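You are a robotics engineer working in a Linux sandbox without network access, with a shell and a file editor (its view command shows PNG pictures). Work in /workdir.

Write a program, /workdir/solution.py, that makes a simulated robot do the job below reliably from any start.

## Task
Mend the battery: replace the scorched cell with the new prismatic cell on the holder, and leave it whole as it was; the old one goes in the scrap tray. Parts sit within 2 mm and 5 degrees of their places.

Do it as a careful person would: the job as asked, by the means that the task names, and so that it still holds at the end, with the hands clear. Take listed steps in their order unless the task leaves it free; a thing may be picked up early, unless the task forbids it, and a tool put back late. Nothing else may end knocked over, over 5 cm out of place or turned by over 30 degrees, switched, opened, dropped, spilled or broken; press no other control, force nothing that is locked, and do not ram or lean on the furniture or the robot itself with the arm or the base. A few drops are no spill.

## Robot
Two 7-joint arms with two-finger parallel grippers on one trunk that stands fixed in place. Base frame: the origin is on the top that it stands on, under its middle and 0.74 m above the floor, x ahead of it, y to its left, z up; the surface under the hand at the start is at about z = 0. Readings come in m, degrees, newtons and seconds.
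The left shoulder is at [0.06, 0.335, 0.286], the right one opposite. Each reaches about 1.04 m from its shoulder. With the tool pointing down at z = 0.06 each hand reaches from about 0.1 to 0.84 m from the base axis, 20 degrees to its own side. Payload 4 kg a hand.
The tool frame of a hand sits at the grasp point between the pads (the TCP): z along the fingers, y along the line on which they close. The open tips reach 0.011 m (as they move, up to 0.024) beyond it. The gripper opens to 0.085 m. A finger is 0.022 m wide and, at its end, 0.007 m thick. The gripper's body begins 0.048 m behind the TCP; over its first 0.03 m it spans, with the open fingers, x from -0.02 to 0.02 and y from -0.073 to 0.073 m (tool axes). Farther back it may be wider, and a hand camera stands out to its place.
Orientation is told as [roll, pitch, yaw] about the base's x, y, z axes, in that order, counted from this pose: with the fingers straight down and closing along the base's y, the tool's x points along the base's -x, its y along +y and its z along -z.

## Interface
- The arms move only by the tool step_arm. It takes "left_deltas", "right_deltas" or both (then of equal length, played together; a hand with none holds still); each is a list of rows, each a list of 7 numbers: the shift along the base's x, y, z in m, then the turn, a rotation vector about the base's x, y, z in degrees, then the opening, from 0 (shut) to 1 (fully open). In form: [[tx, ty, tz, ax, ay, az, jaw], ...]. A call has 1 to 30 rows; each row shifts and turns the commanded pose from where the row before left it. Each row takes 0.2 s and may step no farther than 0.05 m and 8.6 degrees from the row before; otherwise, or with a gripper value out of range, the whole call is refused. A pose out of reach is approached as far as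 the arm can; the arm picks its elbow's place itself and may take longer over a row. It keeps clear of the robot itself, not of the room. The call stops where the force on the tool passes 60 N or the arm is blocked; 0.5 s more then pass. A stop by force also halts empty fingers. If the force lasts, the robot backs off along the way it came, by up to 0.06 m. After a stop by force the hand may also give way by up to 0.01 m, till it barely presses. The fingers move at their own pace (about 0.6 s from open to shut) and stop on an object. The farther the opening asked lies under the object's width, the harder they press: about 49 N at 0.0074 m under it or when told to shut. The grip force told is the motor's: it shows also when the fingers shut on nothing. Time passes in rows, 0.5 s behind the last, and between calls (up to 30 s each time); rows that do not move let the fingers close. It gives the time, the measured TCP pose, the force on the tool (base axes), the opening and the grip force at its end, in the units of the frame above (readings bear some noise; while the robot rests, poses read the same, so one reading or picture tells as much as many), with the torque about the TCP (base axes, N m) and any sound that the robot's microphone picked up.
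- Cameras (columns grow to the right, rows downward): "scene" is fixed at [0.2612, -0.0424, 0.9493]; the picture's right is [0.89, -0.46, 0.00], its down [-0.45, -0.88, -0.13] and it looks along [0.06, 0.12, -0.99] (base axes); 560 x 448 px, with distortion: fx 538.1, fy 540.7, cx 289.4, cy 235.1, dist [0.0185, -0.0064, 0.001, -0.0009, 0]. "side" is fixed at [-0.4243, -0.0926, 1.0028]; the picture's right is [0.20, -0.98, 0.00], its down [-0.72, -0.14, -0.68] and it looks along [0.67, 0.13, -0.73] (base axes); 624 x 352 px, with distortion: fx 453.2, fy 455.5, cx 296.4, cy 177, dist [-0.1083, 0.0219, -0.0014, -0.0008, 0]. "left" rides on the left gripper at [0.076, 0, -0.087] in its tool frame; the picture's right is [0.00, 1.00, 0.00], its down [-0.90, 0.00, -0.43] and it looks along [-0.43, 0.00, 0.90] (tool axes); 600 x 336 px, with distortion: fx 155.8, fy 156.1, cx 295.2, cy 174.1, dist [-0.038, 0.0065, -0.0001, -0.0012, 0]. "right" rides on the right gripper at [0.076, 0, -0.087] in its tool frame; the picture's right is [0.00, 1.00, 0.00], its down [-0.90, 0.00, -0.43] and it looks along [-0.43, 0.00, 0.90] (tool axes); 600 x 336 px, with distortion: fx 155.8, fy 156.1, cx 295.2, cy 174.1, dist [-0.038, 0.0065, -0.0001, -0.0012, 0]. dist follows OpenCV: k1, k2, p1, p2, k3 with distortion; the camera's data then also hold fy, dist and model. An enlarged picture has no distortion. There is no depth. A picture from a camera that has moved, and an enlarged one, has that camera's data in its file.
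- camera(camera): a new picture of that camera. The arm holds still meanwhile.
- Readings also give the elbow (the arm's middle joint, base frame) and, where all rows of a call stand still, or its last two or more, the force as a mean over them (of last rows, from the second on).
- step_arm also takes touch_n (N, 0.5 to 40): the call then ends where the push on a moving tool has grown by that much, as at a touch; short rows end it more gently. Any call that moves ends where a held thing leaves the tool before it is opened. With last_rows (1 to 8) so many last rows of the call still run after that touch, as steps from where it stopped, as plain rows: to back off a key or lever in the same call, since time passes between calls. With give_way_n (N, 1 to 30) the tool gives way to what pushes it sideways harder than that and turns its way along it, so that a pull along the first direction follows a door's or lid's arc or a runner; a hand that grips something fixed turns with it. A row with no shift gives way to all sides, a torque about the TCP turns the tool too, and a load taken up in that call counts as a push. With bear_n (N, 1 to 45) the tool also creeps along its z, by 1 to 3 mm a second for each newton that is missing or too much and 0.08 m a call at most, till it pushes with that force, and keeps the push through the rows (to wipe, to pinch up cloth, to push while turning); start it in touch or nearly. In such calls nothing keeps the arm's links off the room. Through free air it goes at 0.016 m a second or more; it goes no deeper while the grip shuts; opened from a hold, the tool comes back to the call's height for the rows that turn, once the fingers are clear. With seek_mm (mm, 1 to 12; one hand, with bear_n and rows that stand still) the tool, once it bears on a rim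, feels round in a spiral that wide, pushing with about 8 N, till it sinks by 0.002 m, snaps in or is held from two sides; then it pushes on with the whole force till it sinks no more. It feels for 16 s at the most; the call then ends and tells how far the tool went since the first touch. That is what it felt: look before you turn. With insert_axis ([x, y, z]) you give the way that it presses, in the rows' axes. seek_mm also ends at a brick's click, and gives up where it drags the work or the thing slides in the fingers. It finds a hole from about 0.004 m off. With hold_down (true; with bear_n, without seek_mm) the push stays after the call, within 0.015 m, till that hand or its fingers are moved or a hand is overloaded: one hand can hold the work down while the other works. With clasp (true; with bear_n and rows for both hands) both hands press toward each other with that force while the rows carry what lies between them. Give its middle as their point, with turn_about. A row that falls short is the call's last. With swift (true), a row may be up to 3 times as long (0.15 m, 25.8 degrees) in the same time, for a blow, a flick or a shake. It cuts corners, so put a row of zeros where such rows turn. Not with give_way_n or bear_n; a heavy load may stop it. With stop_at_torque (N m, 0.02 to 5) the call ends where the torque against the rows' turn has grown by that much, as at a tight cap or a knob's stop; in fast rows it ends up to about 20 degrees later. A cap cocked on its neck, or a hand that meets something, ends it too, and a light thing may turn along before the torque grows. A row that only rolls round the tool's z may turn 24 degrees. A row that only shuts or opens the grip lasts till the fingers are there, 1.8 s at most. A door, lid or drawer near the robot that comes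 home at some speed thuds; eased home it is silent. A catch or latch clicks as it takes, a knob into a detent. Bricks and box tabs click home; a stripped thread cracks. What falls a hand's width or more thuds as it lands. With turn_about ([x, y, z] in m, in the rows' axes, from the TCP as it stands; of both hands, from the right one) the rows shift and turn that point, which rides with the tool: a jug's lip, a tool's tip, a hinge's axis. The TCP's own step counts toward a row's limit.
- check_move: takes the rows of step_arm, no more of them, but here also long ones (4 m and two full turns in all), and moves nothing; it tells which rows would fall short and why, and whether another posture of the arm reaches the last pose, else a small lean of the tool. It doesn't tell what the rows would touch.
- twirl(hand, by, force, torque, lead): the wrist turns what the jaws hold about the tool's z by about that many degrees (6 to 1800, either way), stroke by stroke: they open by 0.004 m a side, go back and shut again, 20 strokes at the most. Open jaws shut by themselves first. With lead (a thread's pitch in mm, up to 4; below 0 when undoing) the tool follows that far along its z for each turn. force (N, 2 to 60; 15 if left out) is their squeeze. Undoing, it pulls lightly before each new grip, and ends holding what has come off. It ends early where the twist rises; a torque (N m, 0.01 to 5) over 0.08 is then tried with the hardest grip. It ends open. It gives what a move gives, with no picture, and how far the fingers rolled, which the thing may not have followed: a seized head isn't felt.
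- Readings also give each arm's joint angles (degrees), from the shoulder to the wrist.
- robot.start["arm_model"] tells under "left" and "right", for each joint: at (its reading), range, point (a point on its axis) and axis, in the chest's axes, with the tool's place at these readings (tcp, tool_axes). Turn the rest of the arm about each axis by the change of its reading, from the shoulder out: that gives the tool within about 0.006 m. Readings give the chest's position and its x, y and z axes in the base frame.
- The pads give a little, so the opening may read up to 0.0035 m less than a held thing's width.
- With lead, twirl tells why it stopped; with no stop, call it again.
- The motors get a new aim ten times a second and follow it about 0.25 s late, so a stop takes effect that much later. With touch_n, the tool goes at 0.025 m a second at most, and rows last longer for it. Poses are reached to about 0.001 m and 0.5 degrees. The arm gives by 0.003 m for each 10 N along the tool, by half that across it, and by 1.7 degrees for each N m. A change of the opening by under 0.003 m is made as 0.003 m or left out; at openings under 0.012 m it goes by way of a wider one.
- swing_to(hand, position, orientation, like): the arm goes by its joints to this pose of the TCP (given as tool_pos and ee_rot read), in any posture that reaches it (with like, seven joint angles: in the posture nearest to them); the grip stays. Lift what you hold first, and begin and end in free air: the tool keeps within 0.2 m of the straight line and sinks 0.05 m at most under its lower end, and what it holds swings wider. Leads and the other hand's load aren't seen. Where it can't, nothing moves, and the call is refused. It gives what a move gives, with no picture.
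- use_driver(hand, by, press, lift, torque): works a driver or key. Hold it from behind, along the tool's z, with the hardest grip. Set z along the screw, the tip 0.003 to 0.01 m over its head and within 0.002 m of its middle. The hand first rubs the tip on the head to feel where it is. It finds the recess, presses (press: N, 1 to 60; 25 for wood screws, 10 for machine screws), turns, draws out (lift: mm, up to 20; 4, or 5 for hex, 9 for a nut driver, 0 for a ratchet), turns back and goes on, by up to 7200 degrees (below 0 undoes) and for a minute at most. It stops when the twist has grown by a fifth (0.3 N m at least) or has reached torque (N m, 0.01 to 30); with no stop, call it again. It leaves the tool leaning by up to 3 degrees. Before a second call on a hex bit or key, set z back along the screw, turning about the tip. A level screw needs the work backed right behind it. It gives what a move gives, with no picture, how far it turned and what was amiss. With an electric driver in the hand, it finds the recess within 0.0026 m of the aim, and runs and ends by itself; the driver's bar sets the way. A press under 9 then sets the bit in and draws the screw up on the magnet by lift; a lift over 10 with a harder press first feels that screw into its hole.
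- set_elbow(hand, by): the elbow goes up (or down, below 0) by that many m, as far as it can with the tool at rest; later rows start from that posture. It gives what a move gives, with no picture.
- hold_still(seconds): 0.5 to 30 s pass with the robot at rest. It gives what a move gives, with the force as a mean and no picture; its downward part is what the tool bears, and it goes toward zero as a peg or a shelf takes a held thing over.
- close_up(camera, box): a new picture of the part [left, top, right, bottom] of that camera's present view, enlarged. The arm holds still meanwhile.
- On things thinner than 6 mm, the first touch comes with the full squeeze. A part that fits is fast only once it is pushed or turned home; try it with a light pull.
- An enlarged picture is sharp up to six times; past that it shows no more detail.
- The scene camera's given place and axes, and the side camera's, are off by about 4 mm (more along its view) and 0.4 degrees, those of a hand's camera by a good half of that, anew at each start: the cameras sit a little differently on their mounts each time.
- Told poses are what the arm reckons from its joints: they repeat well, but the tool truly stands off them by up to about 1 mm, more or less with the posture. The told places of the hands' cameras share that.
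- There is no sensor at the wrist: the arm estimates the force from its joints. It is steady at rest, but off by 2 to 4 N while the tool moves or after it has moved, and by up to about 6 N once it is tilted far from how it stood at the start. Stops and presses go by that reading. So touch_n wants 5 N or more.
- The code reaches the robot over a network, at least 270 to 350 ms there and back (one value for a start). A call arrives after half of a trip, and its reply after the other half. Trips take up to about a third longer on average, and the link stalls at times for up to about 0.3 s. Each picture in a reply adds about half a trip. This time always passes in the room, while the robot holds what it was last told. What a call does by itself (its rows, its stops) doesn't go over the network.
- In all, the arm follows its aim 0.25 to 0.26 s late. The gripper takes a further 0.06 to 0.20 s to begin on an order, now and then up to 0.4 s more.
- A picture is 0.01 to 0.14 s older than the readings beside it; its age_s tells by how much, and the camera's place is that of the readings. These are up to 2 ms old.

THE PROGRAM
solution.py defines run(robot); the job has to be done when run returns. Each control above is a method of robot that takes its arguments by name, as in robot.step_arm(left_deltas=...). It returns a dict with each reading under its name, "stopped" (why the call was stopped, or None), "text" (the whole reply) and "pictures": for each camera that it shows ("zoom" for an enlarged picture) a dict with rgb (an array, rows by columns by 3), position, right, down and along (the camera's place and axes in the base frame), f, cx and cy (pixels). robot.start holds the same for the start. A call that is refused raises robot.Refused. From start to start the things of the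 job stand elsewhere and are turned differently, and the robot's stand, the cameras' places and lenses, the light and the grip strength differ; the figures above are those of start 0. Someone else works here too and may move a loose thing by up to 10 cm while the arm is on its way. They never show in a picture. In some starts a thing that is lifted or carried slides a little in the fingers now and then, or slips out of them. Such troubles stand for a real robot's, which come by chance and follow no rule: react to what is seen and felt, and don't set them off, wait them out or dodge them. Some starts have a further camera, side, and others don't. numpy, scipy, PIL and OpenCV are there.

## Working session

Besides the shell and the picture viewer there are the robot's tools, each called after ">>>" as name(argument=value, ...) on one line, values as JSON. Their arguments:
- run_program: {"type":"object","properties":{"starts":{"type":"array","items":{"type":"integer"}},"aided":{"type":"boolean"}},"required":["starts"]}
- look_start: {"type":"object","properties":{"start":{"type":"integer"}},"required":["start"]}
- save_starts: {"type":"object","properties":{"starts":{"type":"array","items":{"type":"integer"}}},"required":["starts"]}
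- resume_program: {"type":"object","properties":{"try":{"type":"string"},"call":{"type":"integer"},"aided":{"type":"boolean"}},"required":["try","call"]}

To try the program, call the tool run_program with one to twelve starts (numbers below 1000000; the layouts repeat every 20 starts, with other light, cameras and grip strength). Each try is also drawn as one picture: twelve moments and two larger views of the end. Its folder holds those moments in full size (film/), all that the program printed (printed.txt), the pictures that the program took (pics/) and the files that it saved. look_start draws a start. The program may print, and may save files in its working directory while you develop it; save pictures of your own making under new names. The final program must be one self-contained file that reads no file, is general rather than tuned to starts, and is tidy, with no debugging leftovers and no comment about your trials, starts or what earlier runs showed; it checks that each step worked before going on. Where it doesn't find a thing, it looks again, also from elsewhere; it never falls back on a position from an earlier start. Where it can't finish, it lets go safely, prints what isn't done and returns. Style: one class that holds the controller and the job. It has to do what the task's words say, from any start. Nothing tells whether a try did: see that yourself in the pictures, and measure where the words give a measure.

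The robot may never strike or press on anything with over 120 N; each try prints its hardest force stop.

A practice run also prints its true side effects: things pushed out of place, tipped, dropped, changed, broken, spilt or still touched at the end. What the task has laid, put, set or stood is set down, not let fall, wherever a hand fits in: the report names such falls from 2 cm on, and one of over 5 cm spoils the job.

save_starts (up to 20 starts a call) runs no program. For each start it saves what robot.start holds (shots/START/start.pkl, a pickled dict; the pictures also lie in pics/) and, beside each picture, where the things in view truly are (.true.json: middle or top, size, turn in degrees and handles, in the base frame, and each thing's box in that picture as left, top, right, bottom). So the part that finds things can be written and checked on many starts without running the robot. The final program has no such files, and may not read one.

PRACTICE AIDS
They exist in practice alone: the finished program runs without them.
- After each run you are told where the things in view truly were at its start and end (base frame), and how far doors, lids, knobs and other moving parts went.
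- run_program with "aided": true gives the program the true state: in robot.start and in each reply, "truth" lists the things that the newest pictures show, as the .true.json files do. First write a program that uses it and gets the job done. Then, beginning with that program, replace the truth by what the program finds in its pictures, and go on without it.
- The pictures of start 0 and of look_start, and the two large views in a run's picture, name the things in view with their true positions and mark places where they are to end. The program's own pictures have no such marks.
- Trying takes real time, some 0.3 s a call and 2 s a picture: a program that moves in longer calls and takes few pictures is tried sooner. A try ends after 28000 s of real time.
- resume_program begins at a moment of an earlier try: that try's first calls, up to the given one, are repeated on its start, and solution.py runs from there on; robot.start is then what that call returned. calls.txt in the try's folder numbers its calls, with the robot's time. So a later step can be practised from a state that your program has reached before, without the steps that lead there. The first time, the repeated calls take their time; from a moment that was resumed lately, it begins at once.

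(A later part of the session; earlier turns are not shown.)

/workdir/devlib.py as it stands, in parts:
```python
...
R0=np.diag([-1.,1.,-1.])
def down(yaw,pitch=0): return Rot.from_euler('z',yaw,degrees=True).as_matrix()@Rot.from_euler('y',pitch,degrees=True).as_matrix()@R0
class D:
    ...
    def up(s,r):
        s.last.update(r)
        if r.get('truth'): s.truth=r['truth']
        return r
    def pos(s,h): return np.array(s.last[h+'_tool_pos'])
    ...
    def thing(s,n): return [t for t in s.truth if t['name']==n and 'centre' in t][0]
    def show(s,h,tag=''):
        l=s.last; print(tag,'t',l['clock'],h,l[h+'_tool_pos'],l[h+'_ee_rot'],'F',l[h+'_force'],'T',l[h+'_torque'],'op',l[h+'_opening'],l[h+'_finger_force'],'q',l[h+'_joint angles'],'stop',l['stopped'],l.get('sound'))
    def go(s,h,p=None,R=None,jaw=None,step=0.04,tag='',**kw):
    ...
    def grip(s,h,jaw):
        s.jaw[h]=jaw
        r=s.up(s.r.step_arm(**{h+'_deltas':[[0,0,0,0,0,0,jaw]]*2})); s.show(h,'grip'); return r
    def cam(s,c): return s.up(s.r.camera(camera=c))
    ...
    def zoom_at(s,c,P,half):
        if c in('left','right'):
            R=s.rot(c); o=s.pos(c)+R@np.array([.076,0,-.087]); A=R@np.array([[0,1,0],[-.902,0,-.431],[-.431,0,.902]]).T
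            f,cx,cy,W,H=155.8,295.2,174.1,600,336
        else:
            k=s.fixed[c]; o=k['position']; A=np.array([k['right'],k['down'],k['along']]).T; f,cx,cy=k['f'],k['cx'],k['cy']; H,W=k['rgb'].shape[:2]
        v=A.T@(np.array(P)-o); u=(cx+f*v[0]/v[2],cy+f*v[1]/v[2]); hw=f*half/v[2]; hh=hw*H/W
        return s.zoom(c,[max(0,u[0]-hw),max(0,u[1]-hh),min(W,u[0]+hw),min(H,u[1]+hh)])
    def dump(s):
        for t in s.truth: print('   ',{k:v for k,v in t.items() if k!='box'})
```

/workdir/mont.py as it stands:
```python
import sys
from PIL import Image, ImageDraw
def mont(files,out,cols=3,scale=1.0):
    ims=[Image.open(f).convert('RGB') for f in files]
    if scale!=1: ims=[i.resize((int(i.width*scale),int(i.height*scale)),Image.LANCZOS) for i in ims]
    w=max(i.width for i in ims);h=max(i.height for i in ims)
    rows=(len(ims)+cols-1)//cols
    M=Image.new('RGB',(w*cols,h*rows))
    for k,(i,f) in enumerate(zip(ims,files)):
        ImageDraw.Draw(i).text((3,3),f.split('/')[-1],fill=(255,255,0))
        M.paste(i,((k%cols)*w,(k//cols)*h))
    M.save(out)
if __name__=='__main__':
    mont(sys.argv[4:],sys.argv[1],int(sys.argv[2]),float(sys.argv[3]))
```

View /workdir/v/a.png

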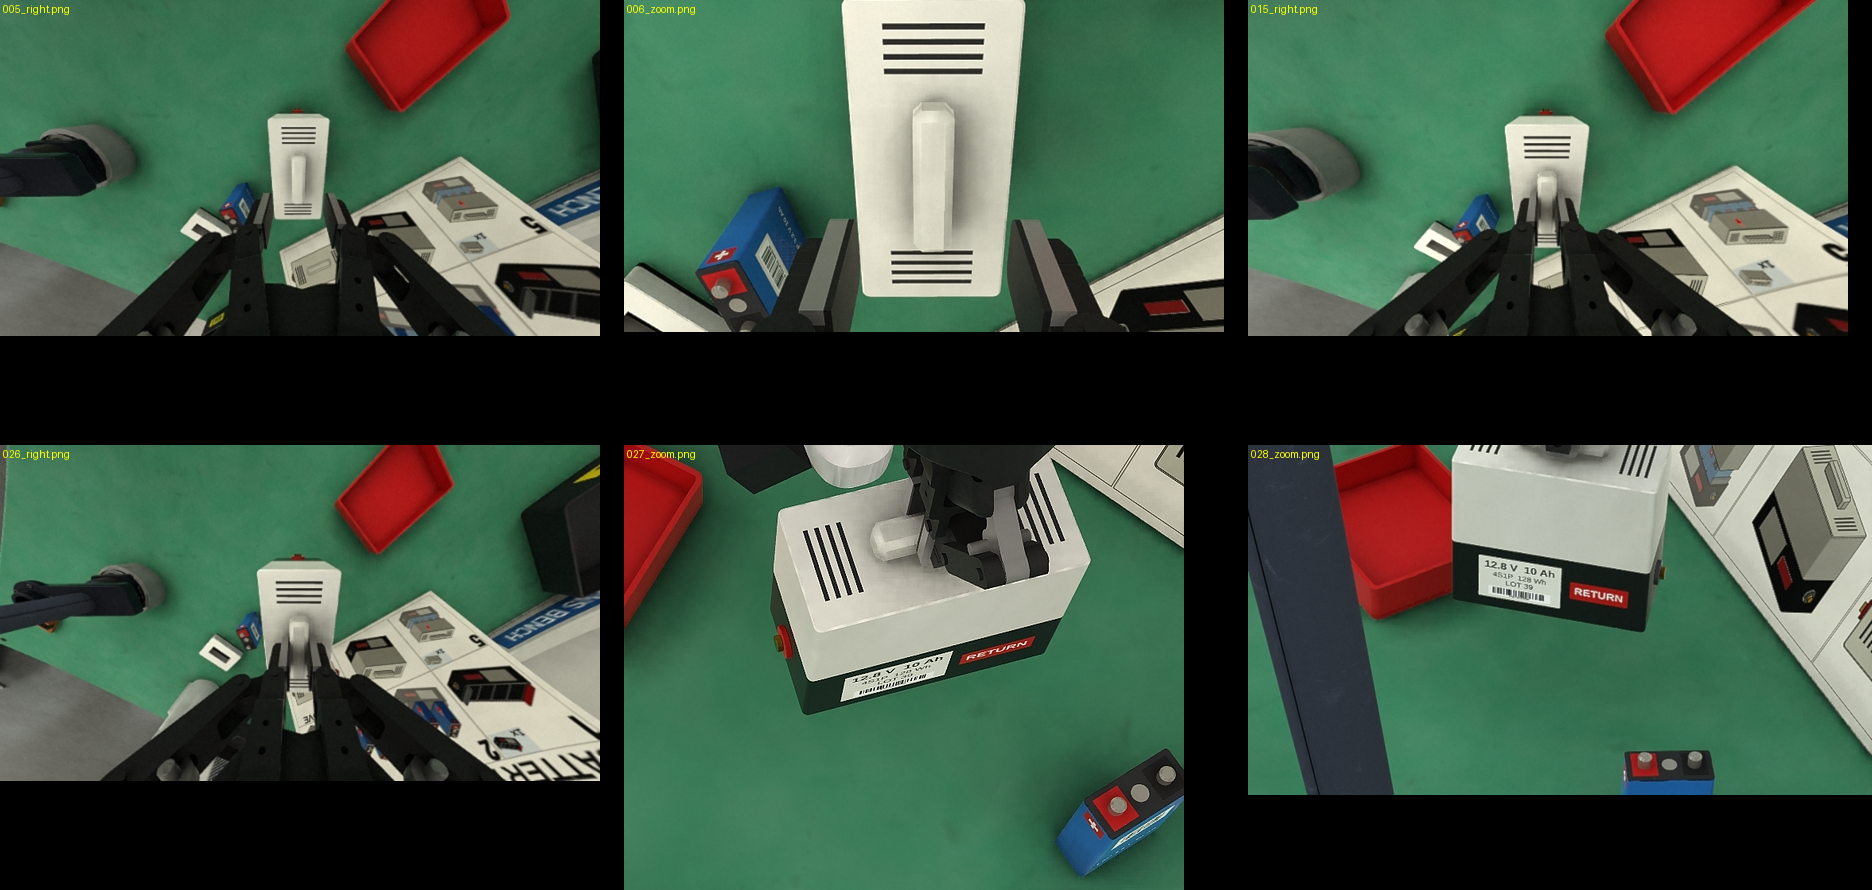

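```bash
cd /workdir; cat > kin.py <<'EOF'
class Kin:
    def __init__(s,start,h):
        m=start['arm_model'][h]; A=np.array(start['chest axes']).T; o=np.array(start['chest position'])
        s.at=np.array(m['at']); s.lim=np.array(m['range']); s.pt=np.array(m['point'])@A.T+o
        s.ax=np.array(m['axis'])@A.T; s.ax/=np.linalg.norm(s.ax,axis=1)[:,None]
        s.tcp=A@np.array(m['tcp'])+o; s.R=Rot.from_matrix(A@np.array(m['tool_axes']).T).as_matrix()
    def fk(s,q):
        q=np.atleast_2d(q); n=len(q); R=np.tile(np.eye(3),(n,1,1)); t=np.zeros((n,3)); P=np.zeros((n,7,3)); A=np.zeros((n,7,3))
        for j in range(7):
            P[:,j]=R@s.pt[j]+t; A[:,j]=R@s.ax[j]
            R=R@Rot.from_rotvec(np.radians(q[:,j]-s.at[j])[:,None]*s.ax[j]).as_matrix()
            t=P[:,j]-R@s.pt[j]
        return R@s.tcp+t,R@s.R,P,A
    def ik(s,p,R,q,it=40):
        q=np.array(np.atleast_2d(q),float)
        for _ in range(it):
            pp,RR,P,A=s.fk(q)
            e=np.hstack([p-pp,.3*Rot.from_matrix(R@RR.transpose(0,2,1)).as_rotvec()])
            J=np.concatenate([np.cross(A,pp[:,None]-P),.3*A],2).transpose(0,2,1)
            dq=(J.transpose(0,2,1)@np.linalg.solve(J@J.transpose(0,2,1)+1e-4*np.eye(6),e[...,None]))[...,0]
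            q+=np.degrees(dq/np.maximum(1,np.abs(dq).max(1,keepdims=True)/.5))
            q=(q+180)%360-180
        ok=(np.linalg.norm(e,axis=1)<1e-3)
        return q,ok
    def best(s,p,R,n=400,top=1):
        q=np.random.default_rng(0).uniform(s.lim[:,0],s.lim[:,1],(n,7)); q[:,1]=np.abs(q[:,1])*.6
        q,ok=s.ik(np.array(p),R,q); m=np.minimum(q-s.lim[:,0],s.lim[:,1]-q).min(1)
        P=s.fk(q)[2]; sc=np.where(ok,np.minimum(m,30)+100*P[:,3,2],-1e3)
        i=np.argsort(-sc)[:top]; return q[i],m[i],P[i,3]
EOF
cat > t.py <<'EOF'
exec(open('devlib.py').read()); exec(open('kin.py').read())
import time
np.set_printoptions(precision=3,suppress=True,linewidth=200)
st=pickle.load(open('shots/2/start.pkl','rb'))
K={h:Kin(st,h) for h in('left','right')}
print(K['right'].fk([28.2, 23.3, -29.5, 90.6, 11.9, 69.4, 29.5])[0], '[0.3481, -0.0002, 0.2544]')
print(K['left'].fk([-63.1, 5.4, -66.8, 100.8, 5.1, 77.0, 175.2])[0], '[0.3726, 0.3318, 0.3263]')
for h in K:
    p,R,P,A=K[h].fk(np.zeros(7)); print(h,p,R,P,A)
t=time.time()
print(K['left'].best([.348,.055,.025],down(-91,-35),top=4)); print(time.time()-t)
print(K['left'].best([.348,.045,.025],down(89,65),top=4))
print(K['right'].best([.348,0,.135],down(89),top=4))
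EOF
python3 t.py
```

```text
[[ 0.348 -0.     0.254]] [0.3481, -0.0002, 0.2544]
[[0.373 0.332 0.326]] [0.3726, 0.3318, 0.3263]
left [[0.06  0.329 1.33 ]] [[[-1. -0. -0.]
  [ 0. -1. -0.]
  [-0. -0.  1.]]] [[[0.06  0.33  0.158]
  [0.06  0.335 0.286]
  [0.06  0.342 0.496]
  [0.06  0.335 0.707]
  [0.06  0.329 0.915]
  [0.06  0.329 1.021]
  [0.06  0.329 1.188]]] [[[ 0.  0. -1.]
  [ 0.  1.  0.]
  [-0.  0.  1.]
  [ 0.  1.  0.]
  [-0. -0.  1.]
  [ 0.  1.  0.]
  [-0. -0.  1.]]]
right [[ 0.06  -0.329  1.331]] [[[-1.  0.  0.]
  [-0. -1. -0.]
  [ 0. -0.  1.]]] [[[ 0.06  -0.33   0.158]
  [ 0.06  -0.335  0.286]
  [ 0.06  -0.342  0.496]
  [ 0.06  -0.335  0.707]
  [ 0.06  -0.329  0.915]
  [ 0.06  -0.329  1.021]
  [ 0.06  -0.329  1.188]]] [[[ 0.  0.  1.]
  [-0.  1.  0.]
  [-0.  0. -1.]
  [-0.  1. -0.]
  [-0. -0. -1.]
  [-0.  1.  0.]
  [-0.  0. -1.]]]
(array([[  15.162,   43.452,   -4.33 ,  133.343, -103.581,   31.256,   -4.346],
       [  14.841,   43.482,   -4.761,  133.331, -103.673,   30.967,   -4.209],
       [  15.775,   43.398,   -3.505,  133.366, -103.411,   31.807,   -4.602],
       [  17.227,   43.296,   -1.554,  133.421, -103.037,   33.108,   -5.178]]), array([11.657, 11.669, 11.634, 11.579]), array([[0.341, 0.26 , 0.592],
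       [0.341, 0.261, 0.591],
       [0.34 , 0.257, 0.592],
       [0.337, 0.25 , 0.592]]))
0.06256294250488281
(array([[ -2.385,  66.291,  -3.769, 130.736,  82.803, -62.341,  19.121],
       [  1.526,  66.055,   1.053, 130.87 ,  82.506, -67.093,  18.425],
       [  2.57 ,  66.043,   2.34 , 130.906,  82.421, -68.358,  18.24 ],
       [ -5.672,  66.726,  -7.83 , 130.623,  83.025, -58.304,  19.715]]), array([14.264, 14.13 , 14.094, 14.377]), array([[0.445, 0.351, 0.455],
       [0.445, 0.325, 0.456],
       [0.445, 0.318, 0.456],
       [0.444, 0.374, 0.453]]))
(array([[  51.25 ,   28.861,    3.599,  102.977,   -2.329,   48.228, -137.553],
       [  52.183,   28.856,    4.931,  103.015,   -3.188,   48.258, -136.745],
       [  52.56 ,   28.856,    5.469,  103.031,   -3.534,   48.273, -136.42 ],
       [  53.04 ,   28.86 ,    6.155,  103.05 ,   -3.975,   48.293, -136.005]]), array([37.447, 38.255, 38.58 , 38.995]), array([[ 0.192, -0.175,  0.654],
       [ 0.189, -0.173,  0.654],
       [ 0.188, -0.172,  0.654],
       [ 0.187, -0.171,  0.654]]))
```

```bash
cd /workdir; cat >> kin.py <<'EOF'
def swing(d,h,p,R):
    K=Kin(d.start0,h); q,m,e=K.best(p,R)
    eul=Rot.from_matrix(R@R0).as_euler('xyz',degrees=True)
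    r=d.up(d.r.swing_to(hand=h,position=[float(x) for x in p],orientation=[float(x) for x in eul],like=[float(x) for x in q[0]])); print('want',q[0].round()); d.show(h,'swing')
EOF
cat > e.py <<'EOF'
def run(robot):
    d=D(robot); d.fixed=robot.start['pictures']; d.start0=robot.start
    c=d.thing('battery case'); C=np.array(c['centre']); C[2]=0; yaw=c['yaw']; h='right'
    u=np.array([np.cos(np.radians(yaw)),np.sin(np.radians(yaw)),0]); Z=np.array([0,0,1.])
    Rh=down(yaw,-38); H=C-u*.055+Z*.024
    swing(d,'left',H-u*.06+Z*.15,Rh)
    d.go('left',H-u*.04+Z*.03,Rh); d.cam('left')
    d.go('left',H,Rh,step=.01); d.cam('left')
    d.zoom_at('side',H+[0,0,.1],.25);d.zoom_at('scene',H+[0,0,.1],.2)
    d.grip('left',0.)
    swing(d,h,C+Z*.22,down(yaw+180))
    d.go(h,C+Z*.136,down(yaw+180),jaw=.4,step=.02)
    d.grip(h,0.); d.show('left')
    d.zoom_at('side',H+[0,0,.1],.3); d.dump()
    for i in range(12):
        r=d.go(h,d.pos(h)+[0,0,.002],down(yaw+180)); d.show('left'); 
        if 'sound' in r['text'] or 'heard' in r['text']: print(r['text'])
    d.zoom_at('side',H+[0,0,.1],.3); d.dump()
    d.go(h,C+Z*.25,down(yaw+180),step=.01)
    d.cam(h); d.zoom_at('side',C+[0,0,.06],.14); d.dump()
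EOF
cat devlib.py kin.py e.py > solution.py
```

```text
(no output)
```

>>> run_program(starts=[2], aided=true)

```text
start 2: the program ran to its end; ended at 54 s after 28 calls; force stops 0; side effects: rm case is still touched; rm lid is still touched; picture: runs/004_start2/film.png
truly, at the start (base frame, m): battery case middle [0.348, 0.0, 0.031], turned -91.0 degrees; prismatic cell middle [0.247, -0.091, 0.044], turned -164.0 degrees; battery case lid middle [0.348, 0.0, 0.087], turned -91.0 degrees; scrap tray top [0.509, 0.156, 0.004], turned -135.0 degrees; leaflet middle [0.53, -0.213, 0.133], turned -145.0 degrees; scrap tray middle [0.509, 0.156, 0.015], turned -135.0 degrees; holder middle [0.148, -0.177, 0.011], turned -135.0 degrees
truly, at the end (base frame, m): battery case middle [0.348, 0.0, 0.031], turned -91.0 degrees; prismatic cell middle [0.349, 0.042, 0.048], turned -91.0 degrees; prismatic cell middle [0.348, 0.014, 0.048], turned 89.0 degrees; prismatic cell middle [0.247, -0.091, 0.044], turned -164.0 degrees; prismatic cell middle [0.347, -0.042, 0.048], turned 89.0 degrees; contact bridge middle [0.348, 0.0, 0.095], turned -91.0 degrees; battery case lid middle [0.348, -0.001, 0.201], turned -91.0 degrees; scorched cell middle [0.348, -0.014, 0.048], turned -91.0 degrees; scrap tray top [0.509, 0.156, 0.004], turned -135.0 degrees; scrap tray middle [0.509, 0.156, 0.015], turned -135.0 degrees; holder middle [0.148, -0.177, 0.011], turned -135.0 degrees; leaflet middle [0.53, -0.213, 0.133], turned -145.0 degrees
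 -0.014, 0.048], 'size': [0.024, 0.052, 0.088], 'yaw': -91.0, 'tilt': 0, 'foot_top_z': [0.004, 0.092]}
    {'name': 'scrap tray', 'top': [0.509, 0.156, 0.004], 'size': [0.14, 0.11], 'yaw': -135.0}
    {'name': 'scrap tray', 'centre': [0.509, 0.156, 0.015], 'size': [0.15, 0.12, 0.03], 'yaw': -135.0, 'tilt': 0, 'foot_top_z': [0.0, 0.03]}
    {'name': 'leaflet', 'centre': [0.53, -0.213, 0.133], 'size': [0.42, 0.193, 0.265], 'yaw': -145.0, 'tilt': 0, 'foot_top_z': [0.0, 0.265]}
    {'name': 'holder', 'centre': [0.148, -0.177, 0.011], 'size': [0.07, 0.086, 0.022], 'yaw': -135.0, 'tilt': 0, 'foot_top_z': [0.0, 0.022]}
 t 52.3 right [0.3485, -0.0002, 0.2511] [0.1, -0.1, 89.3] F [1.2, -0.5, -3.1] T [0.02, 0.1, -0.14] op 0.0141 45.4 q [50.5, 20.5, 2.7, 91.9, -1.1, 67.7, -138.2] stop None None
    {'name': 'battery case', 'centre': [0.348, 0.0, 0.031], 'size': [0.13, 0.06, 0.062], 'yaw': -91.0, 'tilt': 0, 'foot_top_z': [0.0, 0.062]}
    {'name': 'prismatic cell', 'centre': [0.349, 0.042, 0.048], 'size': [0.024, 0.052, 0.088], 'yaw': -91.0, 'tilt': 0, 'foot_top_z': [0.004, 0.092]}
    {'name': 'prismatic cell', 'centre': [0.348, 0.014, 0.048], 'size': [0.024, 0.052, 0.088], 'yaw': 89.0, 'tilt': 0, 'foot_top_z': [0.004, 0.092]}
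    {'name': 'prismatic cell', 'centre': [0.247, -0.091, 0.044], 'size': [0.024, 0.052, 0.088], 'yaw': -164.0, 'tilt': 0, 'foot_top_z': [0.0, 0.088]}
    {'name': 'prismatic cell', 'centre': [0.347, -0.042, 0.048], 'size': [0.024, 0.052, 0.088], 'yaw': 89.0, 'tilt': 0, 'foot_top_z': [0.004, 0.092]}
    {'name': 'contact bridge', 'centre': [0.348, 0.0, 0.095], 'size': [0.108, 0.05, 0.02], 'yaw': -91.0, 'tilt': 0, 'foot_top_z': [0.085, 0.105]}
    {'name': 'battery case lid', 'centre': [0.348, -0.001, 0.201], 'size': [0.124, 0.06, 0.077], 'yaw': -91.0, 'tilt': 0, 'foot_top_z': [0.163, 0.24]}
    {'name': 'scorched cell', 'centre': [0.348, -0.014, 0.048], 'size': [0.024, 0.052, 0.088], 'yaw': -91.0, 'tilt': 0, 'foot_top_z': [0.004, 0.092]}
    {'name': 'scrap tray', 'top': [0.509, 0.156, 0.004], 'size': [0.14, 0.11], 'yaw': -135.0}
    {'name': 'scrap tray', 'centre': [0.509, 0.156, 0.015], 'size': [0.15, 0.12, 0.03], 'yaw': -135.0, 'tilt': 0, 'foot_top_z': [0.0, 0.03]}
    {'name': 'holder', 'centre': [0.148, -0.177, 0.011], 'size': [0.07, 0.086, 0.022], 'yaw': -135.0, 'tilt': 0, 'foot_top_z': [0.0, 0.022]}
    {'name': 'leaflet', 'centre': [0.53, -0.213, 0.133], 'size': [0.42, 0.193, 0.265], 'yaw': -145.0, 'tilt': 0, 'foot_top_z': [0.0, 0.265]}
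```

```bash
cd /workdir; R=runs/004_start2; grep -v "name'" $R/printed.txt | cut -c1-150 ; grep "case" $R/printed.txt | cut -c1-170; python3 mont.py v/a.png 3 1 $(ls $R/pics/*.png | grep -v 000_)
```

```text
want [-12.  20. -20. 130. 127. -40. 128.]
swing t 8.0 left [0.3498, 0.1149, 0.174] [-0.3, -38.1, -91.0] F [1.4, -0.1, -0.3] T [-0.11, -0.16, 0.03] op 0.0852 0.1 q [-11.4, 19.7, -19.8, 129.8, 1
 t 10.1 left [0.35, 0.0947, 0.0536] [0.3, -37.8, -91.0] F [0.3, 0.9, 0.9] T [-0.13, -0.27, 0.26] op 0.0852 0.1 q [-16.2, 45.7, -34.2, 134.5, 88.9, -13
 t 12.6 left [0.3491, 0.0556, 0.0248] [0.1, -38.2, -91.1] F [0.6, 0.6, -0.6] T [-0.06, 0.04, 0.13] op 0.0852 0.0 q [25.5, 45.6, 13.2, 134.2, 78.0, -47
grip t 16.4 left [0.3492, 0.0557, 0.0251] [0.2, -38.2, -91.0] F [1.4, 0.4, -0.5] T [-0.08, 0.07, 0.12] op 0.06 45.6 q [25.4, 45.6, 13.1, 134.3, 77.8, 
want [  50.   22.    2.   95.   -1.   62. -139.]
swing t 31.6 right [0.3484, -0.0003, 0.2204] [0.2, 0.0, 89.0] F [1.2, 0.5, -0.9] T [-0.06, 0.1, -0.12] op 0.0852 0.0 q [51.2, 22.3, 3.7, 95.3, -1.8, 6
 t 33.5 right [0.3472, 0.0005, 0.1358] [-0.3, 0.2, 88.9] F [0.2, 0.1, -0.5] T [-0.11, 0.1, -0.05] op 0.0336 0.1 q [50.6, 28.8, 2.2, 102.9, -1.0, 48.2,
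grip t 35.1 right [0.3476, 0.0003, 0.136] [-0.4, 0.1, 89.0] F [3.3, 0.7, 0.1] T [-0.21, 0.21, -0.12] op 0.0141 45.8 q [50.6, 28.7, 2.3, 103.0, -1.0, 4
 t 35.1 left [0.3488, 0.0557, 0.0251] [0.2, -38.2, -91.1] F [0.1, 0.8, -0.6] T [-0.11, 0.24, 0.07] op 0.06 45.2 q [25.4, 45.6, 13.0, 134.3, 77.8, -47.
 t 36.8 right [0.3476, 0.0003, 0.136] [-0.3, 0.1, 88.9] F [3.5, 1.8, -5.5] T [-0.28, 0.06, -0.08] op 0.0141 45.8 q [50.5, 28.8, 2.2, 102.9, -1.1, 48.2
 t 36.8 left [0.3488, 0.0556, 0.0251] [0.2, -38.2, -91.2] F [-0.2, 1.1, 0.0] T [-0.1, 0.22, -0.11] op 0.06 45.6 q [25.4, 45.5, 13.0, 134.2, 78.0, -47.
 t 37.9 right [0.3488, -0.0001, 0.1406] [0.6, -0.2, 88.9] F [2.5, 0.7, -2.1] T [-0.22, 0.09, 0.03] op 0.0141 46.1 q [49.5, 28.5, 1.8, 102.2, -1.9, 49.
 t 37.9 left [0.3491, 0.0556, 0.0251] [0.2, -38.2, -91.2] F [-0.6, 1.0, -0.6] T [-0.12, -0.02, -0.16] op 0.06 45.0 q [25.4, 45.6, 13.0, 134.2, 78.0, -
clock: 37.9
left_tool_pos: [0.3491, 0.0556, 0.0251]
left_ee_rot: [0.2, -38.2, -91.2]
left_force: [-0.6, 1.0, -0.6]
left_torque: [-0.12, -0.02, -0.16]
left_opening: 0.06
left_finger_force: 45.0
left_joint angles: [25.4, 45.6, 13.0, 134.2, 78.0, -47.0, 175.6]
left_elbow: [0.335, 0.2059, 0.579]
right_tool_pos: [0.3488, -0.0001, 0.1406]
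right_ee_rot: [0.6, -0.2, 88.9]
right_force: [2.5, 0.7, -2.1]
right_torque: [-0.22, 0.09, 0.03]
right_opening: 0.0141
right_finger_force: 46.1
right_joint angles: [49.5, 28.5, 1.8, 102.2, -1.9, 49.5, -137.8]
right_elbow: [0.195, -0.181, 0.6553]
right joints allow a turn about the tool's z of: [90.0, -360.0]
chest position: [0.0002, -0.0, 0.2858]
chest axes: [[1.0, 0.0, 0.0], [0.0, 1.0, 0.0], [0.0, 0.0, 1.0]]
heard: pop
 t 39.0 right [0.3478, 0.0003, 0.1407] [0.1, 0.0, 89.0] F [1.6, -0.3, -2.8] T [-0.06, 0.02, 0.02] op 0.0141 45.8 q [50.2, 28.4, 2.1, 102.5, -1.4, 49.2
 t 39.0 left [0.349, 0.0557, 0.0251] [0.2, -38.2, -91.1] F [-0.4, 1.0, -0.5] T [-0.21, 0.02, -0.03] op 0.06 45.3 q [25.4, 45.6, 13.0, 134.2, 78.0, -47
 t 40.1 right [0.3478, 0.0005, 0.1432] [0.1, -0.1, 89.1] F [0.3, 0.3, -2.1] T [-0.14, 0.03, -0.1] op 0.0141 45.8 q [50.1, 28.2, 2.0, 102.3, -1.4, 49.6
 t 40.1 left [0.349, 0.0557, 0.0251] [0.2, -38.2, -91.1] F [-0.9, 1.3, -0.4] T [-0.22, 0.06, 0.01] op 0.06 45.4 q [25.4, 45.6, 13.0, 134.2, 78.0, -47.
 t 41.2 right [0.3475, 0.0001, 0.1449] [-0.4, 0.1, 89.1] F [1.5, 0.4, -1.5] T [-0.05, 0.22, -0.15] op 0.0141 45.7 q [50.7, 27.8, 2.3, 102.5, -0.9, 49.
 t 41.2 left [0.349, 0.0557, 0.0251] [0.2, -38.2, -91.1] F [-0.8, 1.4, -0.2] T [-0.19, 0.08, 0.01] op 0.06 45.3 q [25.4, 45.6, 13.0, 134.2, 78.0, -47.
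 t 42.3 right [0.3476, 0.0001, 0.1475] [0.1, 0.0, 89.1] F [0.4, 1.4, -0.9] T [-0.12, -0.05, -0.19] op 0.0141 45.6 q [50.2, 27.8, 2.1, 102.0, -1.4, 50.
 t 42.3 left [0.3491, 0.0557, 0.0251] [0.2, -38.2, -91.1] F [-0.3, 1.2, -0.8] T [-0.21, 0.04, -0.06] op 0.06 44.9 q [25.4, 45.6, 13.0, 134.2, 78.0, -4
 t 43.3 right [0.3474, 0.0001, 0.1495] [0.1, 0.0, 89.1] F [1.4, 0.8, -1.0] T [-0.04, 0.13, -0.2] op 0.0141 45.9 q [50.2, 27.6, 2.1, 101.8, -1.4, 50.7,
 t 43.3 left [0.3491, 0.0557, 0.0251] [0.2, -38.2, -91.1] F [-0.6, 1.4, -0.3] T [-0.2, 0.1, -0.01] op 0.06 45.6 q [25.4, 45.6, 13.0, 134.2, 78.0, -47.
 t 44.4 right [0.3475, 0.0, 0.1511] [0.1, 0.0, 89.1] F [1.5, 0.6, -1.3] T [-0.01, 0.17, -0.19] op 0.0141 45.8 q [50.2, 27.4, 2.1, 101.7, -1.4, 50.9, -
 t 44.4 left [0.3491, 0.0557, 0.0251] [0.2, -38.2, -91.1] F [-0.1, 0.8, -0.9] T [-0.19, 0.0, 0.1] op 0.06 45.6 q [25.4, 45.6, 13.0, 134.2, 78.0, -47.0
 t 45.5 right [0.3478, 0.0004, 0.1536] [-0.2, 0.1, 88.6] F [0.9, 1.0, -1.9] T [-0.02, 0.08, -0.17] op 0.0141 45.4 q [50.6, 27.2, 2.4, 101.6, -1.1, 51.
 t 45.5 left [0.3491, 0.0557, 0.0251] [0.2, -38.2, -91.1] F [-0.5, 1.3, -0.3] T [-0.2, 0.06, 0.05] op 0.06 45.0 q [25.4, 45.6, 13.0, 134.2, 77.9, -47.
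 t 46.5 right [0.3478, 0.0006, 0.1556] [-0.2, 0.0, 89.2] F [0.2, 1.1, -2.6] T [-0.04, 0.03, -0.21] op 0.0141 45.5 q [50.5, 27.0, 2.3, 101.4, -1.1, 51.
 t 46.5 left [0.3491, 0.0557, 0.0251] [0.2, -38.2, -91.1] F [0.0, 1.2, -0.7] T [-0.25, 0.06, 0.06] op 0.06 45.4 q [25.4, 45.6, 13.0, 134.2, 77.9, -47.
 t 47.6 right [0.3479, 0.0005, 0.157] [0.2, -0.1, 88.8] F [1.3, 0.0, -2.0] T [0.01, 0.17, -0.22] op 0.0141 45.8 q [50.2, 27.0, 2.2, 101.1, -1.5, 52.0,
 t 47.6 left [0.3491, 0.0557, 0.0251] [0.2, -38.2, -91.1] F [0.1, 1.1, -0.9] T [-0.18, 0.07, 0.02] op 0.06 45.4 q [25.4, 45.6, 13.0, 134.2, 77.9, -47.
 t 48.7 right [0.3475, 0.0009, 0.1592] [0.1, -0.1, 88.9] F [0.4, -0.4, -2.2] T [0.06, 0.09, -0.23] op 0.0141 45.6 q [50.3, 26.8, 2.2, 101.0, -1.4, 52.
 t 48.7 left [0.3491, 0.0557, 0.0251] [0.2, -38.2, -91.1] F [-0.2, 1.5, -0.2] T [-0.23, 0.1, 0.0] op 0.06 45.4 q [25.4, 45.6, 13.0, 134.2, 77.9, -47.0
 t 52.3 right [0.3485, -0.0002, 0.2511] [0.1, -0.1, 89.3] F [1.2, -0.5, -3.1] T [0.02, 0.1, -0.14] op 0.0141 45.4 q [50.5, 20.5, 2.7, 91.9, -1.1, 67.7
    {'name': 'battery case', 'centre': [0.348, 0.0, 0.031], 'size': [0.13, 0.06, 0.062], 'yaw': -91.0, 'tilt': 0, 'foot_top_z': [0.0, 0.062]}
    {'name': 'battery case lid', 'centre': [0.348, 0.0, 0.087], 'size': [0.124, 0.06, 0.077], 'yaw': -91.0, 'tilt': 0, 'foot_top_z': [0.048, 0.125]}
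    {'name': 'battery case', 'centre': [0.348, 0.0, 0.031], 'size': [0.13, 0.06, 0.062], 'yaw': -91.0, 'tilt': 0, 'foot_top_z': [0.0, 0.062]}
    {'name': 'battery case lid', 'centre': [0.347, 0.0, 0.11], 'size': [0.124, 0.06, 0.077], 'yaw': -91.0, 'tilt': 0, 'foot_top_z': [0.071, 0.149]}
    {'name': 'battery case', 'centre': [0.348, 0.0, 0.031], 'size': [0.13, 0.06, 0.062], 'yaw': -91.0, 'tilt': 0, 'foot_top_z': [0.0, 0.062]}
    {'name': 'battery case lid', 'centre': [0.348, -0.001, 0.201], 'size': [0.124, 0.06, 0.077], 'yaw': -91.0, 'tilt': 0, 'foot_top_z': [0.163, 0.24]}
```

View /workdir/v/a.png

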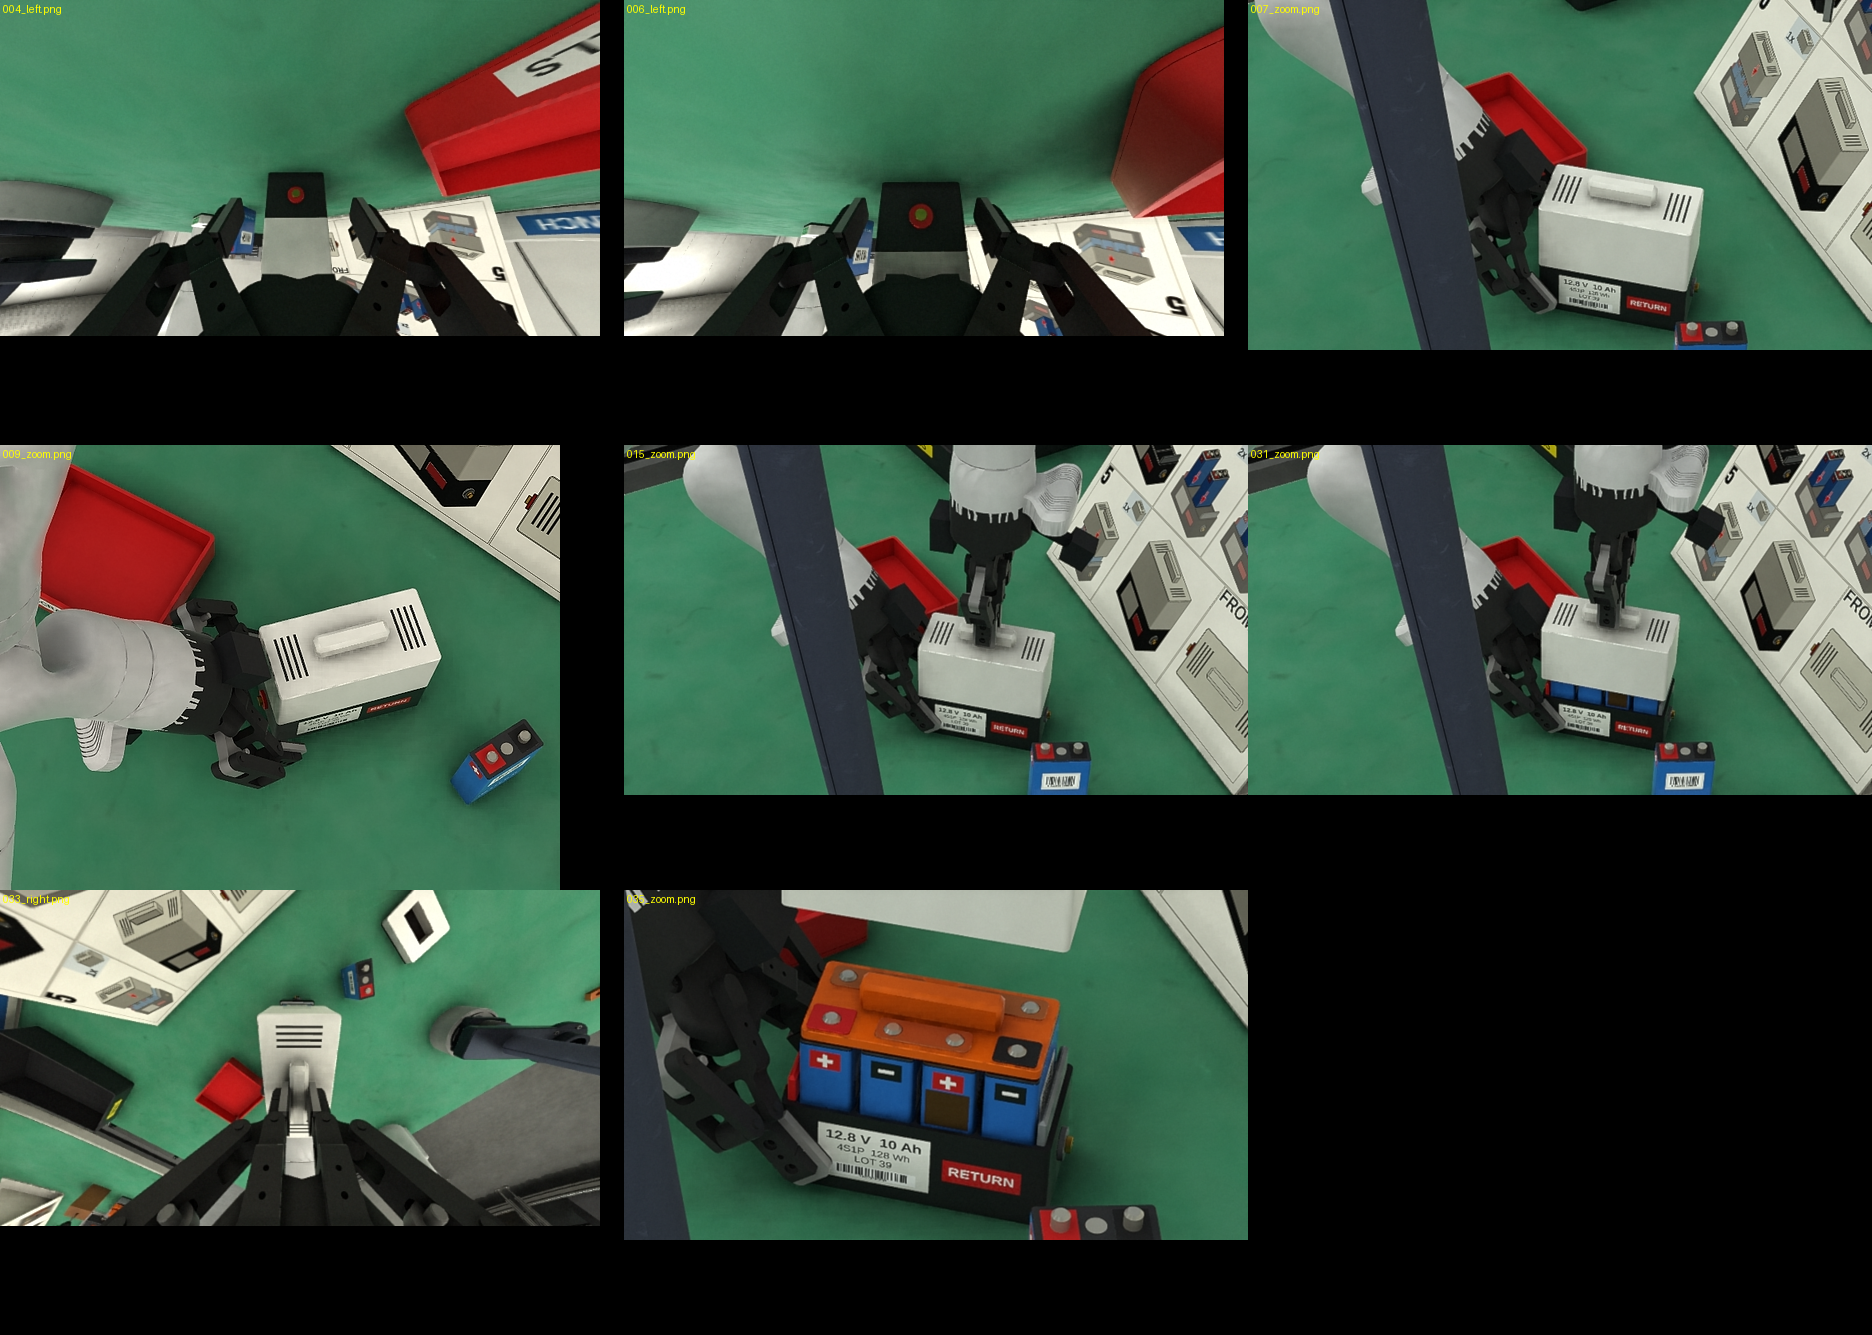

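```bash
cd /workdir; tail -3 runs/004_start2/calls.txt; python3 - <<'EOF'
s=open('devlib.py').read()
s=s.replace("""print(tag,'t',l['clock'],h,l[h+'_tool_pos'],l[h+'_ee_rot'],'F',l[h+'_force'],'T',l[h+'_torque'],'op',l[h+'_opening'],l[h+'_finger_force'],'q',l[h+'_joint angles'],'stop',l['stopped'],l.get('sound'))""",
"""print(tag,l['clock'],h[0],l[h+'_tool_pos'],l[h+'_ee_rot'],'F',l[h+'_force'],'op',l[h+'_opening'],l[h+'_finger_force'],(l['stopped'] or '')[:70],[x for x in l['text'].split('\\n') if x.startswith('heard')] or '')""")
s=s.replace("""    def dump(s):
        for t in s.truth: print('   ',{k:v for k,v in t.items() if k!='box'})""","""    def dump(s,*names):
        for t in s.truth:
            if 'centre' in t and any(n in t['name'] for n in names): print('   ',t['name'],t['centre'],t['yaw'],t['tilt'],t['foot_top_z'])
    def rel(s,h,d,n=1,**kw):
        r=s.up(s.r.step_arm(**{h+'_deltas':[[*[float(x)/n for x in d],0,0,0,s.jaw[h]]]*n},**kw)); s.show(h,'rel'); return r""")
open('devlib.py','w').write(s)
EOF
cat > e.py <<'EOF'
def run(robot):
    d=D(robot); print(list(robot.start.keys()))
    d.fixed={c:d.cam(c)['pictures'][c] for c in ('scene','side')}
    C=np.array([.348,0,0]); yaw=-91; h='right'
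    u=np.array([np.cos(np.radians(yaw)),np.sin(np.radians(yaw)),0]); Z=np.array([0,0,1.]); R=down(yaw+180)
    d.go(h,[.33,-.2,.25],R); d.go(h,[.33,-.2,.095],R,step=.02); d.go(h,[.33,-.2,.08],R,step=.003,touch_n=6)
    d.grip(h,.5); d.go(h,[.33,-.2,.22],R); d.cam(h); d.dump('lid')
    d.go(h,C+Z*.22,R,jaw=1.); d.go(h,C+Z*.16-u*.02,R); d.zoom_at(h,C+Z*.09,.11)
    d.go(h,C+Z*.125,R,jaw=.4); d.go(h,C+Z*.1,R,step=.003,touch_n=6); d.rel(h,Z*.003); d.grip(h,0.); d.zoom_at(h,C+Z*.09,.11)
    for i in range(8): d.rel(h,Z*.001)
    d.rel(h,Z*.01,3)
    d.zoom_at('side',C+Z*.08,.12); d.dump('case','bridge','cell')
    d.rel(h,Z*.06,6)
    d.zoom_at('side',C+Z*.12,.14); d.zoom_at(h,d.pos(h),.14)
    d.go(h,[.22,.03,.18],R); d.go(h,[.22,.03,.05],R,step=.02); d.go(h,[.22,.03,.02],R,step=.003,touch_n=6)
    d.grip(h,.5); d.go(h,[.22,.02,.08],R); d.zoom_at(h,[.22,.03,.01],.11); d.dump('bridge')
    d.go(h,[.22,.03,.2],R,jaw=1.); d.go(h,C+Z*.16-u*.03,R); d.zoom_at(h,C+Z*.09,.11); d.zoom_at('scene',C+Z*.06,.09)
EOF
cat devlib.py kin.py e.py > solution.py
```

```text
26 52.3 s step_arm
27 52.7 s camera
28 53.3 s close_up
```

>>> resume_program(try="004_start2", call=28, aided=true)

```text
start 2: the program ran to its end; ended at 111 s after 39 calls; force stops 0; side effects: rm case is still touched; picture: runs/005_start2/film.png
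truly, at the start (base frame, m): battery case middle [0.348, 0.0, 0.031], turned -91.0 degrees; prismatic cell middle [0.247, -0.091, 0.044], turned -164.0 degrees; battery case lid middle [0.348, 0.0, 0.087], turned -91.0 degrees; scrap tray top [0.509, 0.156, 0.004], turned -135.0 degrees; leaflet middle [0.53, -0.213, 0.133], turned -145.0 degrees; scrap tray middle [0.509, 0.156, 0.015], turned -135.0 degrees; holder middle [0.148, -0.177, 0.011], turned -135.0 degrees
truly, at the end (base frame, m): battery case middle [0.348, 0.0, 0.031], turned -91.0 degrees; prismatic cell middle [0.349, 0.042, 0.048], turned -91.0 degrees; prismatic cell middle [0.348, 0.014, 0.048], turned 89.0 degrees; prismatic cell middle [0.247, -0.091, 0.044], turned -164.0 degrees; prismatic cell middle [0.347, -0.041, 0.048], turned 89.0 degrees; contact bridge middle [0.219, 0.029, 0.01], turned -91.0 degrees; battery case lid middle [0.33, -0.198, 0.039], turned -92.0 degrees; scorched cell middle [0.348, -0.013, 0.048], turned -91.0 degrees; scrap tray top [0.509, 0.156, 0.004], turned -135.0 degrees; scrap tray middle [0.509, 0.156, 0.015], turned -135.0 degrees; holder middle [0.148, -0.177, 0.011], turned -135.0 degrees; leaflet middle [0.548, -0.231, 0.133], turned -140.0 degrees
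.1, -0.4, -0.3] op 0.0336 0.1  
 74.6 r [0.3484, 0.001, 0.1136] [0.1, 0.0, 89.0] F [0.3, 0.1, 0.6] op 0.0336 0.4 stopped in row 7 (right hand): the force on the tool changed by as muc 
rel 75.7 r [0.348, 0.0005, 0.1167] [0.0, 0.0, 89.0] F [0.5, 0.8, -1.9] op 0.0336 0.1  
grip 77.4 r [0.3482, 0.0005, 0.1167] [0.0, 0.0, 89.0] F [1.1, 0.7, -1.6] op 0.012 46.1  
rel 79.9 r [0.3481, 0.0005, 0.1167] [0.0, 0.0, 89.1] F [1.6, 1.6, -4.5] op 0.012 45.8  
rel 81.0 r [0.348, 0.0003, 0.1167] [0.0, 0.0, 89.0] F [1.3, 1.6, -7.9] op 0.012 45.6  
rel 82.1 r [0.348, 0.0002, 0.1168] [0.0, 0.0, 89.0] F [1.2, 1.6, -11.0] op 0.012 45.7  
rel 83.2 r [0.348, 0.0003, 0.1175] [0.0, 0.1, 89.0] F [1.7, 1.6, -12.6] op 0.012 46.1  
rel 84.2 r [0.348, 0.0004, 0.1179] [0.0, 0.1, 89.1] F [1.7, 1.7, -13.6] op 0.012 45.3  
rel 85.3 r [0.3479, 0.0003, 0.1183] [0.0, 0.2, 89.0] F [1.8, 2.2, -14.9] op 0.012 45.7  
rel 86.4 r [0.3479, 0.0002, 0.1186] [0.0, 0.2, 89.0] F [1.6, 2.1, -17.6] op 0.012 46.4  
rel 87.5 r [0.3477, -0.0001, 0.1194] [0.0, 0.3, 89.0] F [1.8, 2.7, -19.1] op 0.012 46.0  
rel 89.8 r [0.3473, 0.0003, 0.1341] [0.0, 0.0, 89.0] F [-0.6, 1.2, -2.3] op 0.012 45.4  ['heard: pop']
    battery case [0.348, 0.0, 0.031] -91.0 0 [0.0, 0.062]
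    prismatic cell [0.349, 0.042, 0.048] -91.0 0 [0.004, 0.092]
    prismatic cell [0.348, 0.014, 0.048] 89.0 0 [0.004, 0.092]
    prismatic cell [0.247, -0.091, 0.044] -164.0 0 [0.0, 0.088]
    prismatic cell [0.348, -0.041, 0.048] 89.0 0 [0.004, 0.092]
    contact bridge [0.347, 0.0, 0.112] -91.0 0 [0.102, 0.122]
    battery case lid [0.33, -0.198, 0.039] -92.0 0 [0.0, 0.077]
    scorched cell [0.348, -0.013, 0.048] -91.0 0 [0.004, 0.092]
rel 92.4 r [0.347, 0.0002, 0.1941] [0.0, 0.0, 89.0] F [-0.4, 0.5, -1.2] op 0.012 46.8  
 96.0 r [0.222, 0.0311, 0.1802] [0.0, 0.0, 89.0] F [0.7, -0.4, -0.4] op 0.012 45.8  
 99.1 r [0.2196, 0.03, 0.0502] [0.0, 0.0, 89.0] F [0.6, 0.0, -0.8] op 0.012 45.5  
 101.8 r [0.2195, 0.0301, 0.0322] [0.0, 0.0, 89.0] F [1.8, -0.1, -0.2] op 0.012 45.8 stopped in row 9 (right hand): the force on the tool changed by as muc 
grip 103.5 r [0.2193, 0.029, 0.0321] [0.0, 0.0, 89.0] F [1.8, 0.7, 0.3] op 0.0429 0.1  
 104.9 r [0.2196, 0.0202, 0.0801] [0.0, -0.1, 89.0] F [-0.4, -0.4, -0.9] op 0.0429 0.2  
    contact bridge [0.219, 0.029, 0.01] -91.0 0 [0.0, 0.02]
 107.3 r [0.2197, 0.0296, 0.2007] [-0.1, -0.2, 89.0] F [-0.1, -0.3, -2.5] op 0.0852 0.0  
 109.7 r [0.3481, 0.0303, 0.1591] [0.2, 0.4, 89.0] F [0.0, 0.7, -0.7] op 0.0852 0.0
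```

```bash
cd /workdir; R=runs/005_start2; head -12 $R/printed.txt | cut -c1-400 ; python3 mont.py v/a.png 3 1 $(ls $R/pics/*.png | tail -8)
```

```text
['stopped', 'text', 'clock', 'left_tool_pos', 'left_ee_rot', 'left_force', 'left_torque', 'left_opening', 'left_finger_force', 'left_joint angles', 'left_elbow', 'right_tool_pos', 'right_ee_rot', 'right_force', 'right_torque', 'right_opening', 'right_finger_force', 'right_joint angles', 'right_elbow', 'chest position', 'chest axes', '5.64 times; it has an f, cx and cy of its own', 'truth', 'pictur
 56.8 r [0.3298, -0.2006, 0.2497] [-0.3, 0.0, 88.9] F [0.7, 0.7, -1.6] op 0.0141 45.8  
 59.3 r [0.3292, -0.1997, 0.0954] [0.0, 0.1, 88.8] F [-0.5, 1.5, 0.0] op 0.0141 44.9  
 61.0 r [0.3303, -0.1995, 0.0909] [0.1, -0.2, 89.0] F [-0.2, -0.3, -1.2] op 0.0141 45.9 stopped in row 4 (right hand): the force on the tool changed by as muc 
grip 62.7 r [0.3303, -0.1995, 0.0909] [0.0, -0.2, 89.0] F [-0.3, -0.1, -0.7] op 0.0429 0.1  
 64.3 r [0.3291, -0.2002, 0.2212] [0.0, 0.2, 88.9] F [1.8, 1.6, -0.9] op 0.0429 0.1  
    battery case lid [0.33, -0.198, 0.039] -92.0 0 [0.0, 0.077]
 67.8 r [0.3491, -0.0001, 0.2198] [0.1, 0.1, 89.3] F [0.4, -0.4, -1.6] op 0.0852 0.1  
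 69.2 r [0.3472, 0.0194, 0.1592] [0.2, 0.1, 88.8] F [1.6, 0.6, -0.8] op 0.0852 0.0  
 72.2 r [0.3486, 0.001, 0.1246] [-0.4, -0.2, 89.3] F [1.1, -0.4, -0.3] op 0.0336 0.1  
 74.6 r [0.3484, 0.001, 0.1136] [0.1, 0.0, 89.0] F [0.3, 0.1, 0.6] op 0.0336 0.4 stopped in row 7 (right hand): the force on the tool changed by as muc 
rel 75.7 r [0.348, 0.0005, 0.1167] [0.0, 0.0, 89.0] F [0.5, 0.8, -1.9] op 0.0336 0.1  
```

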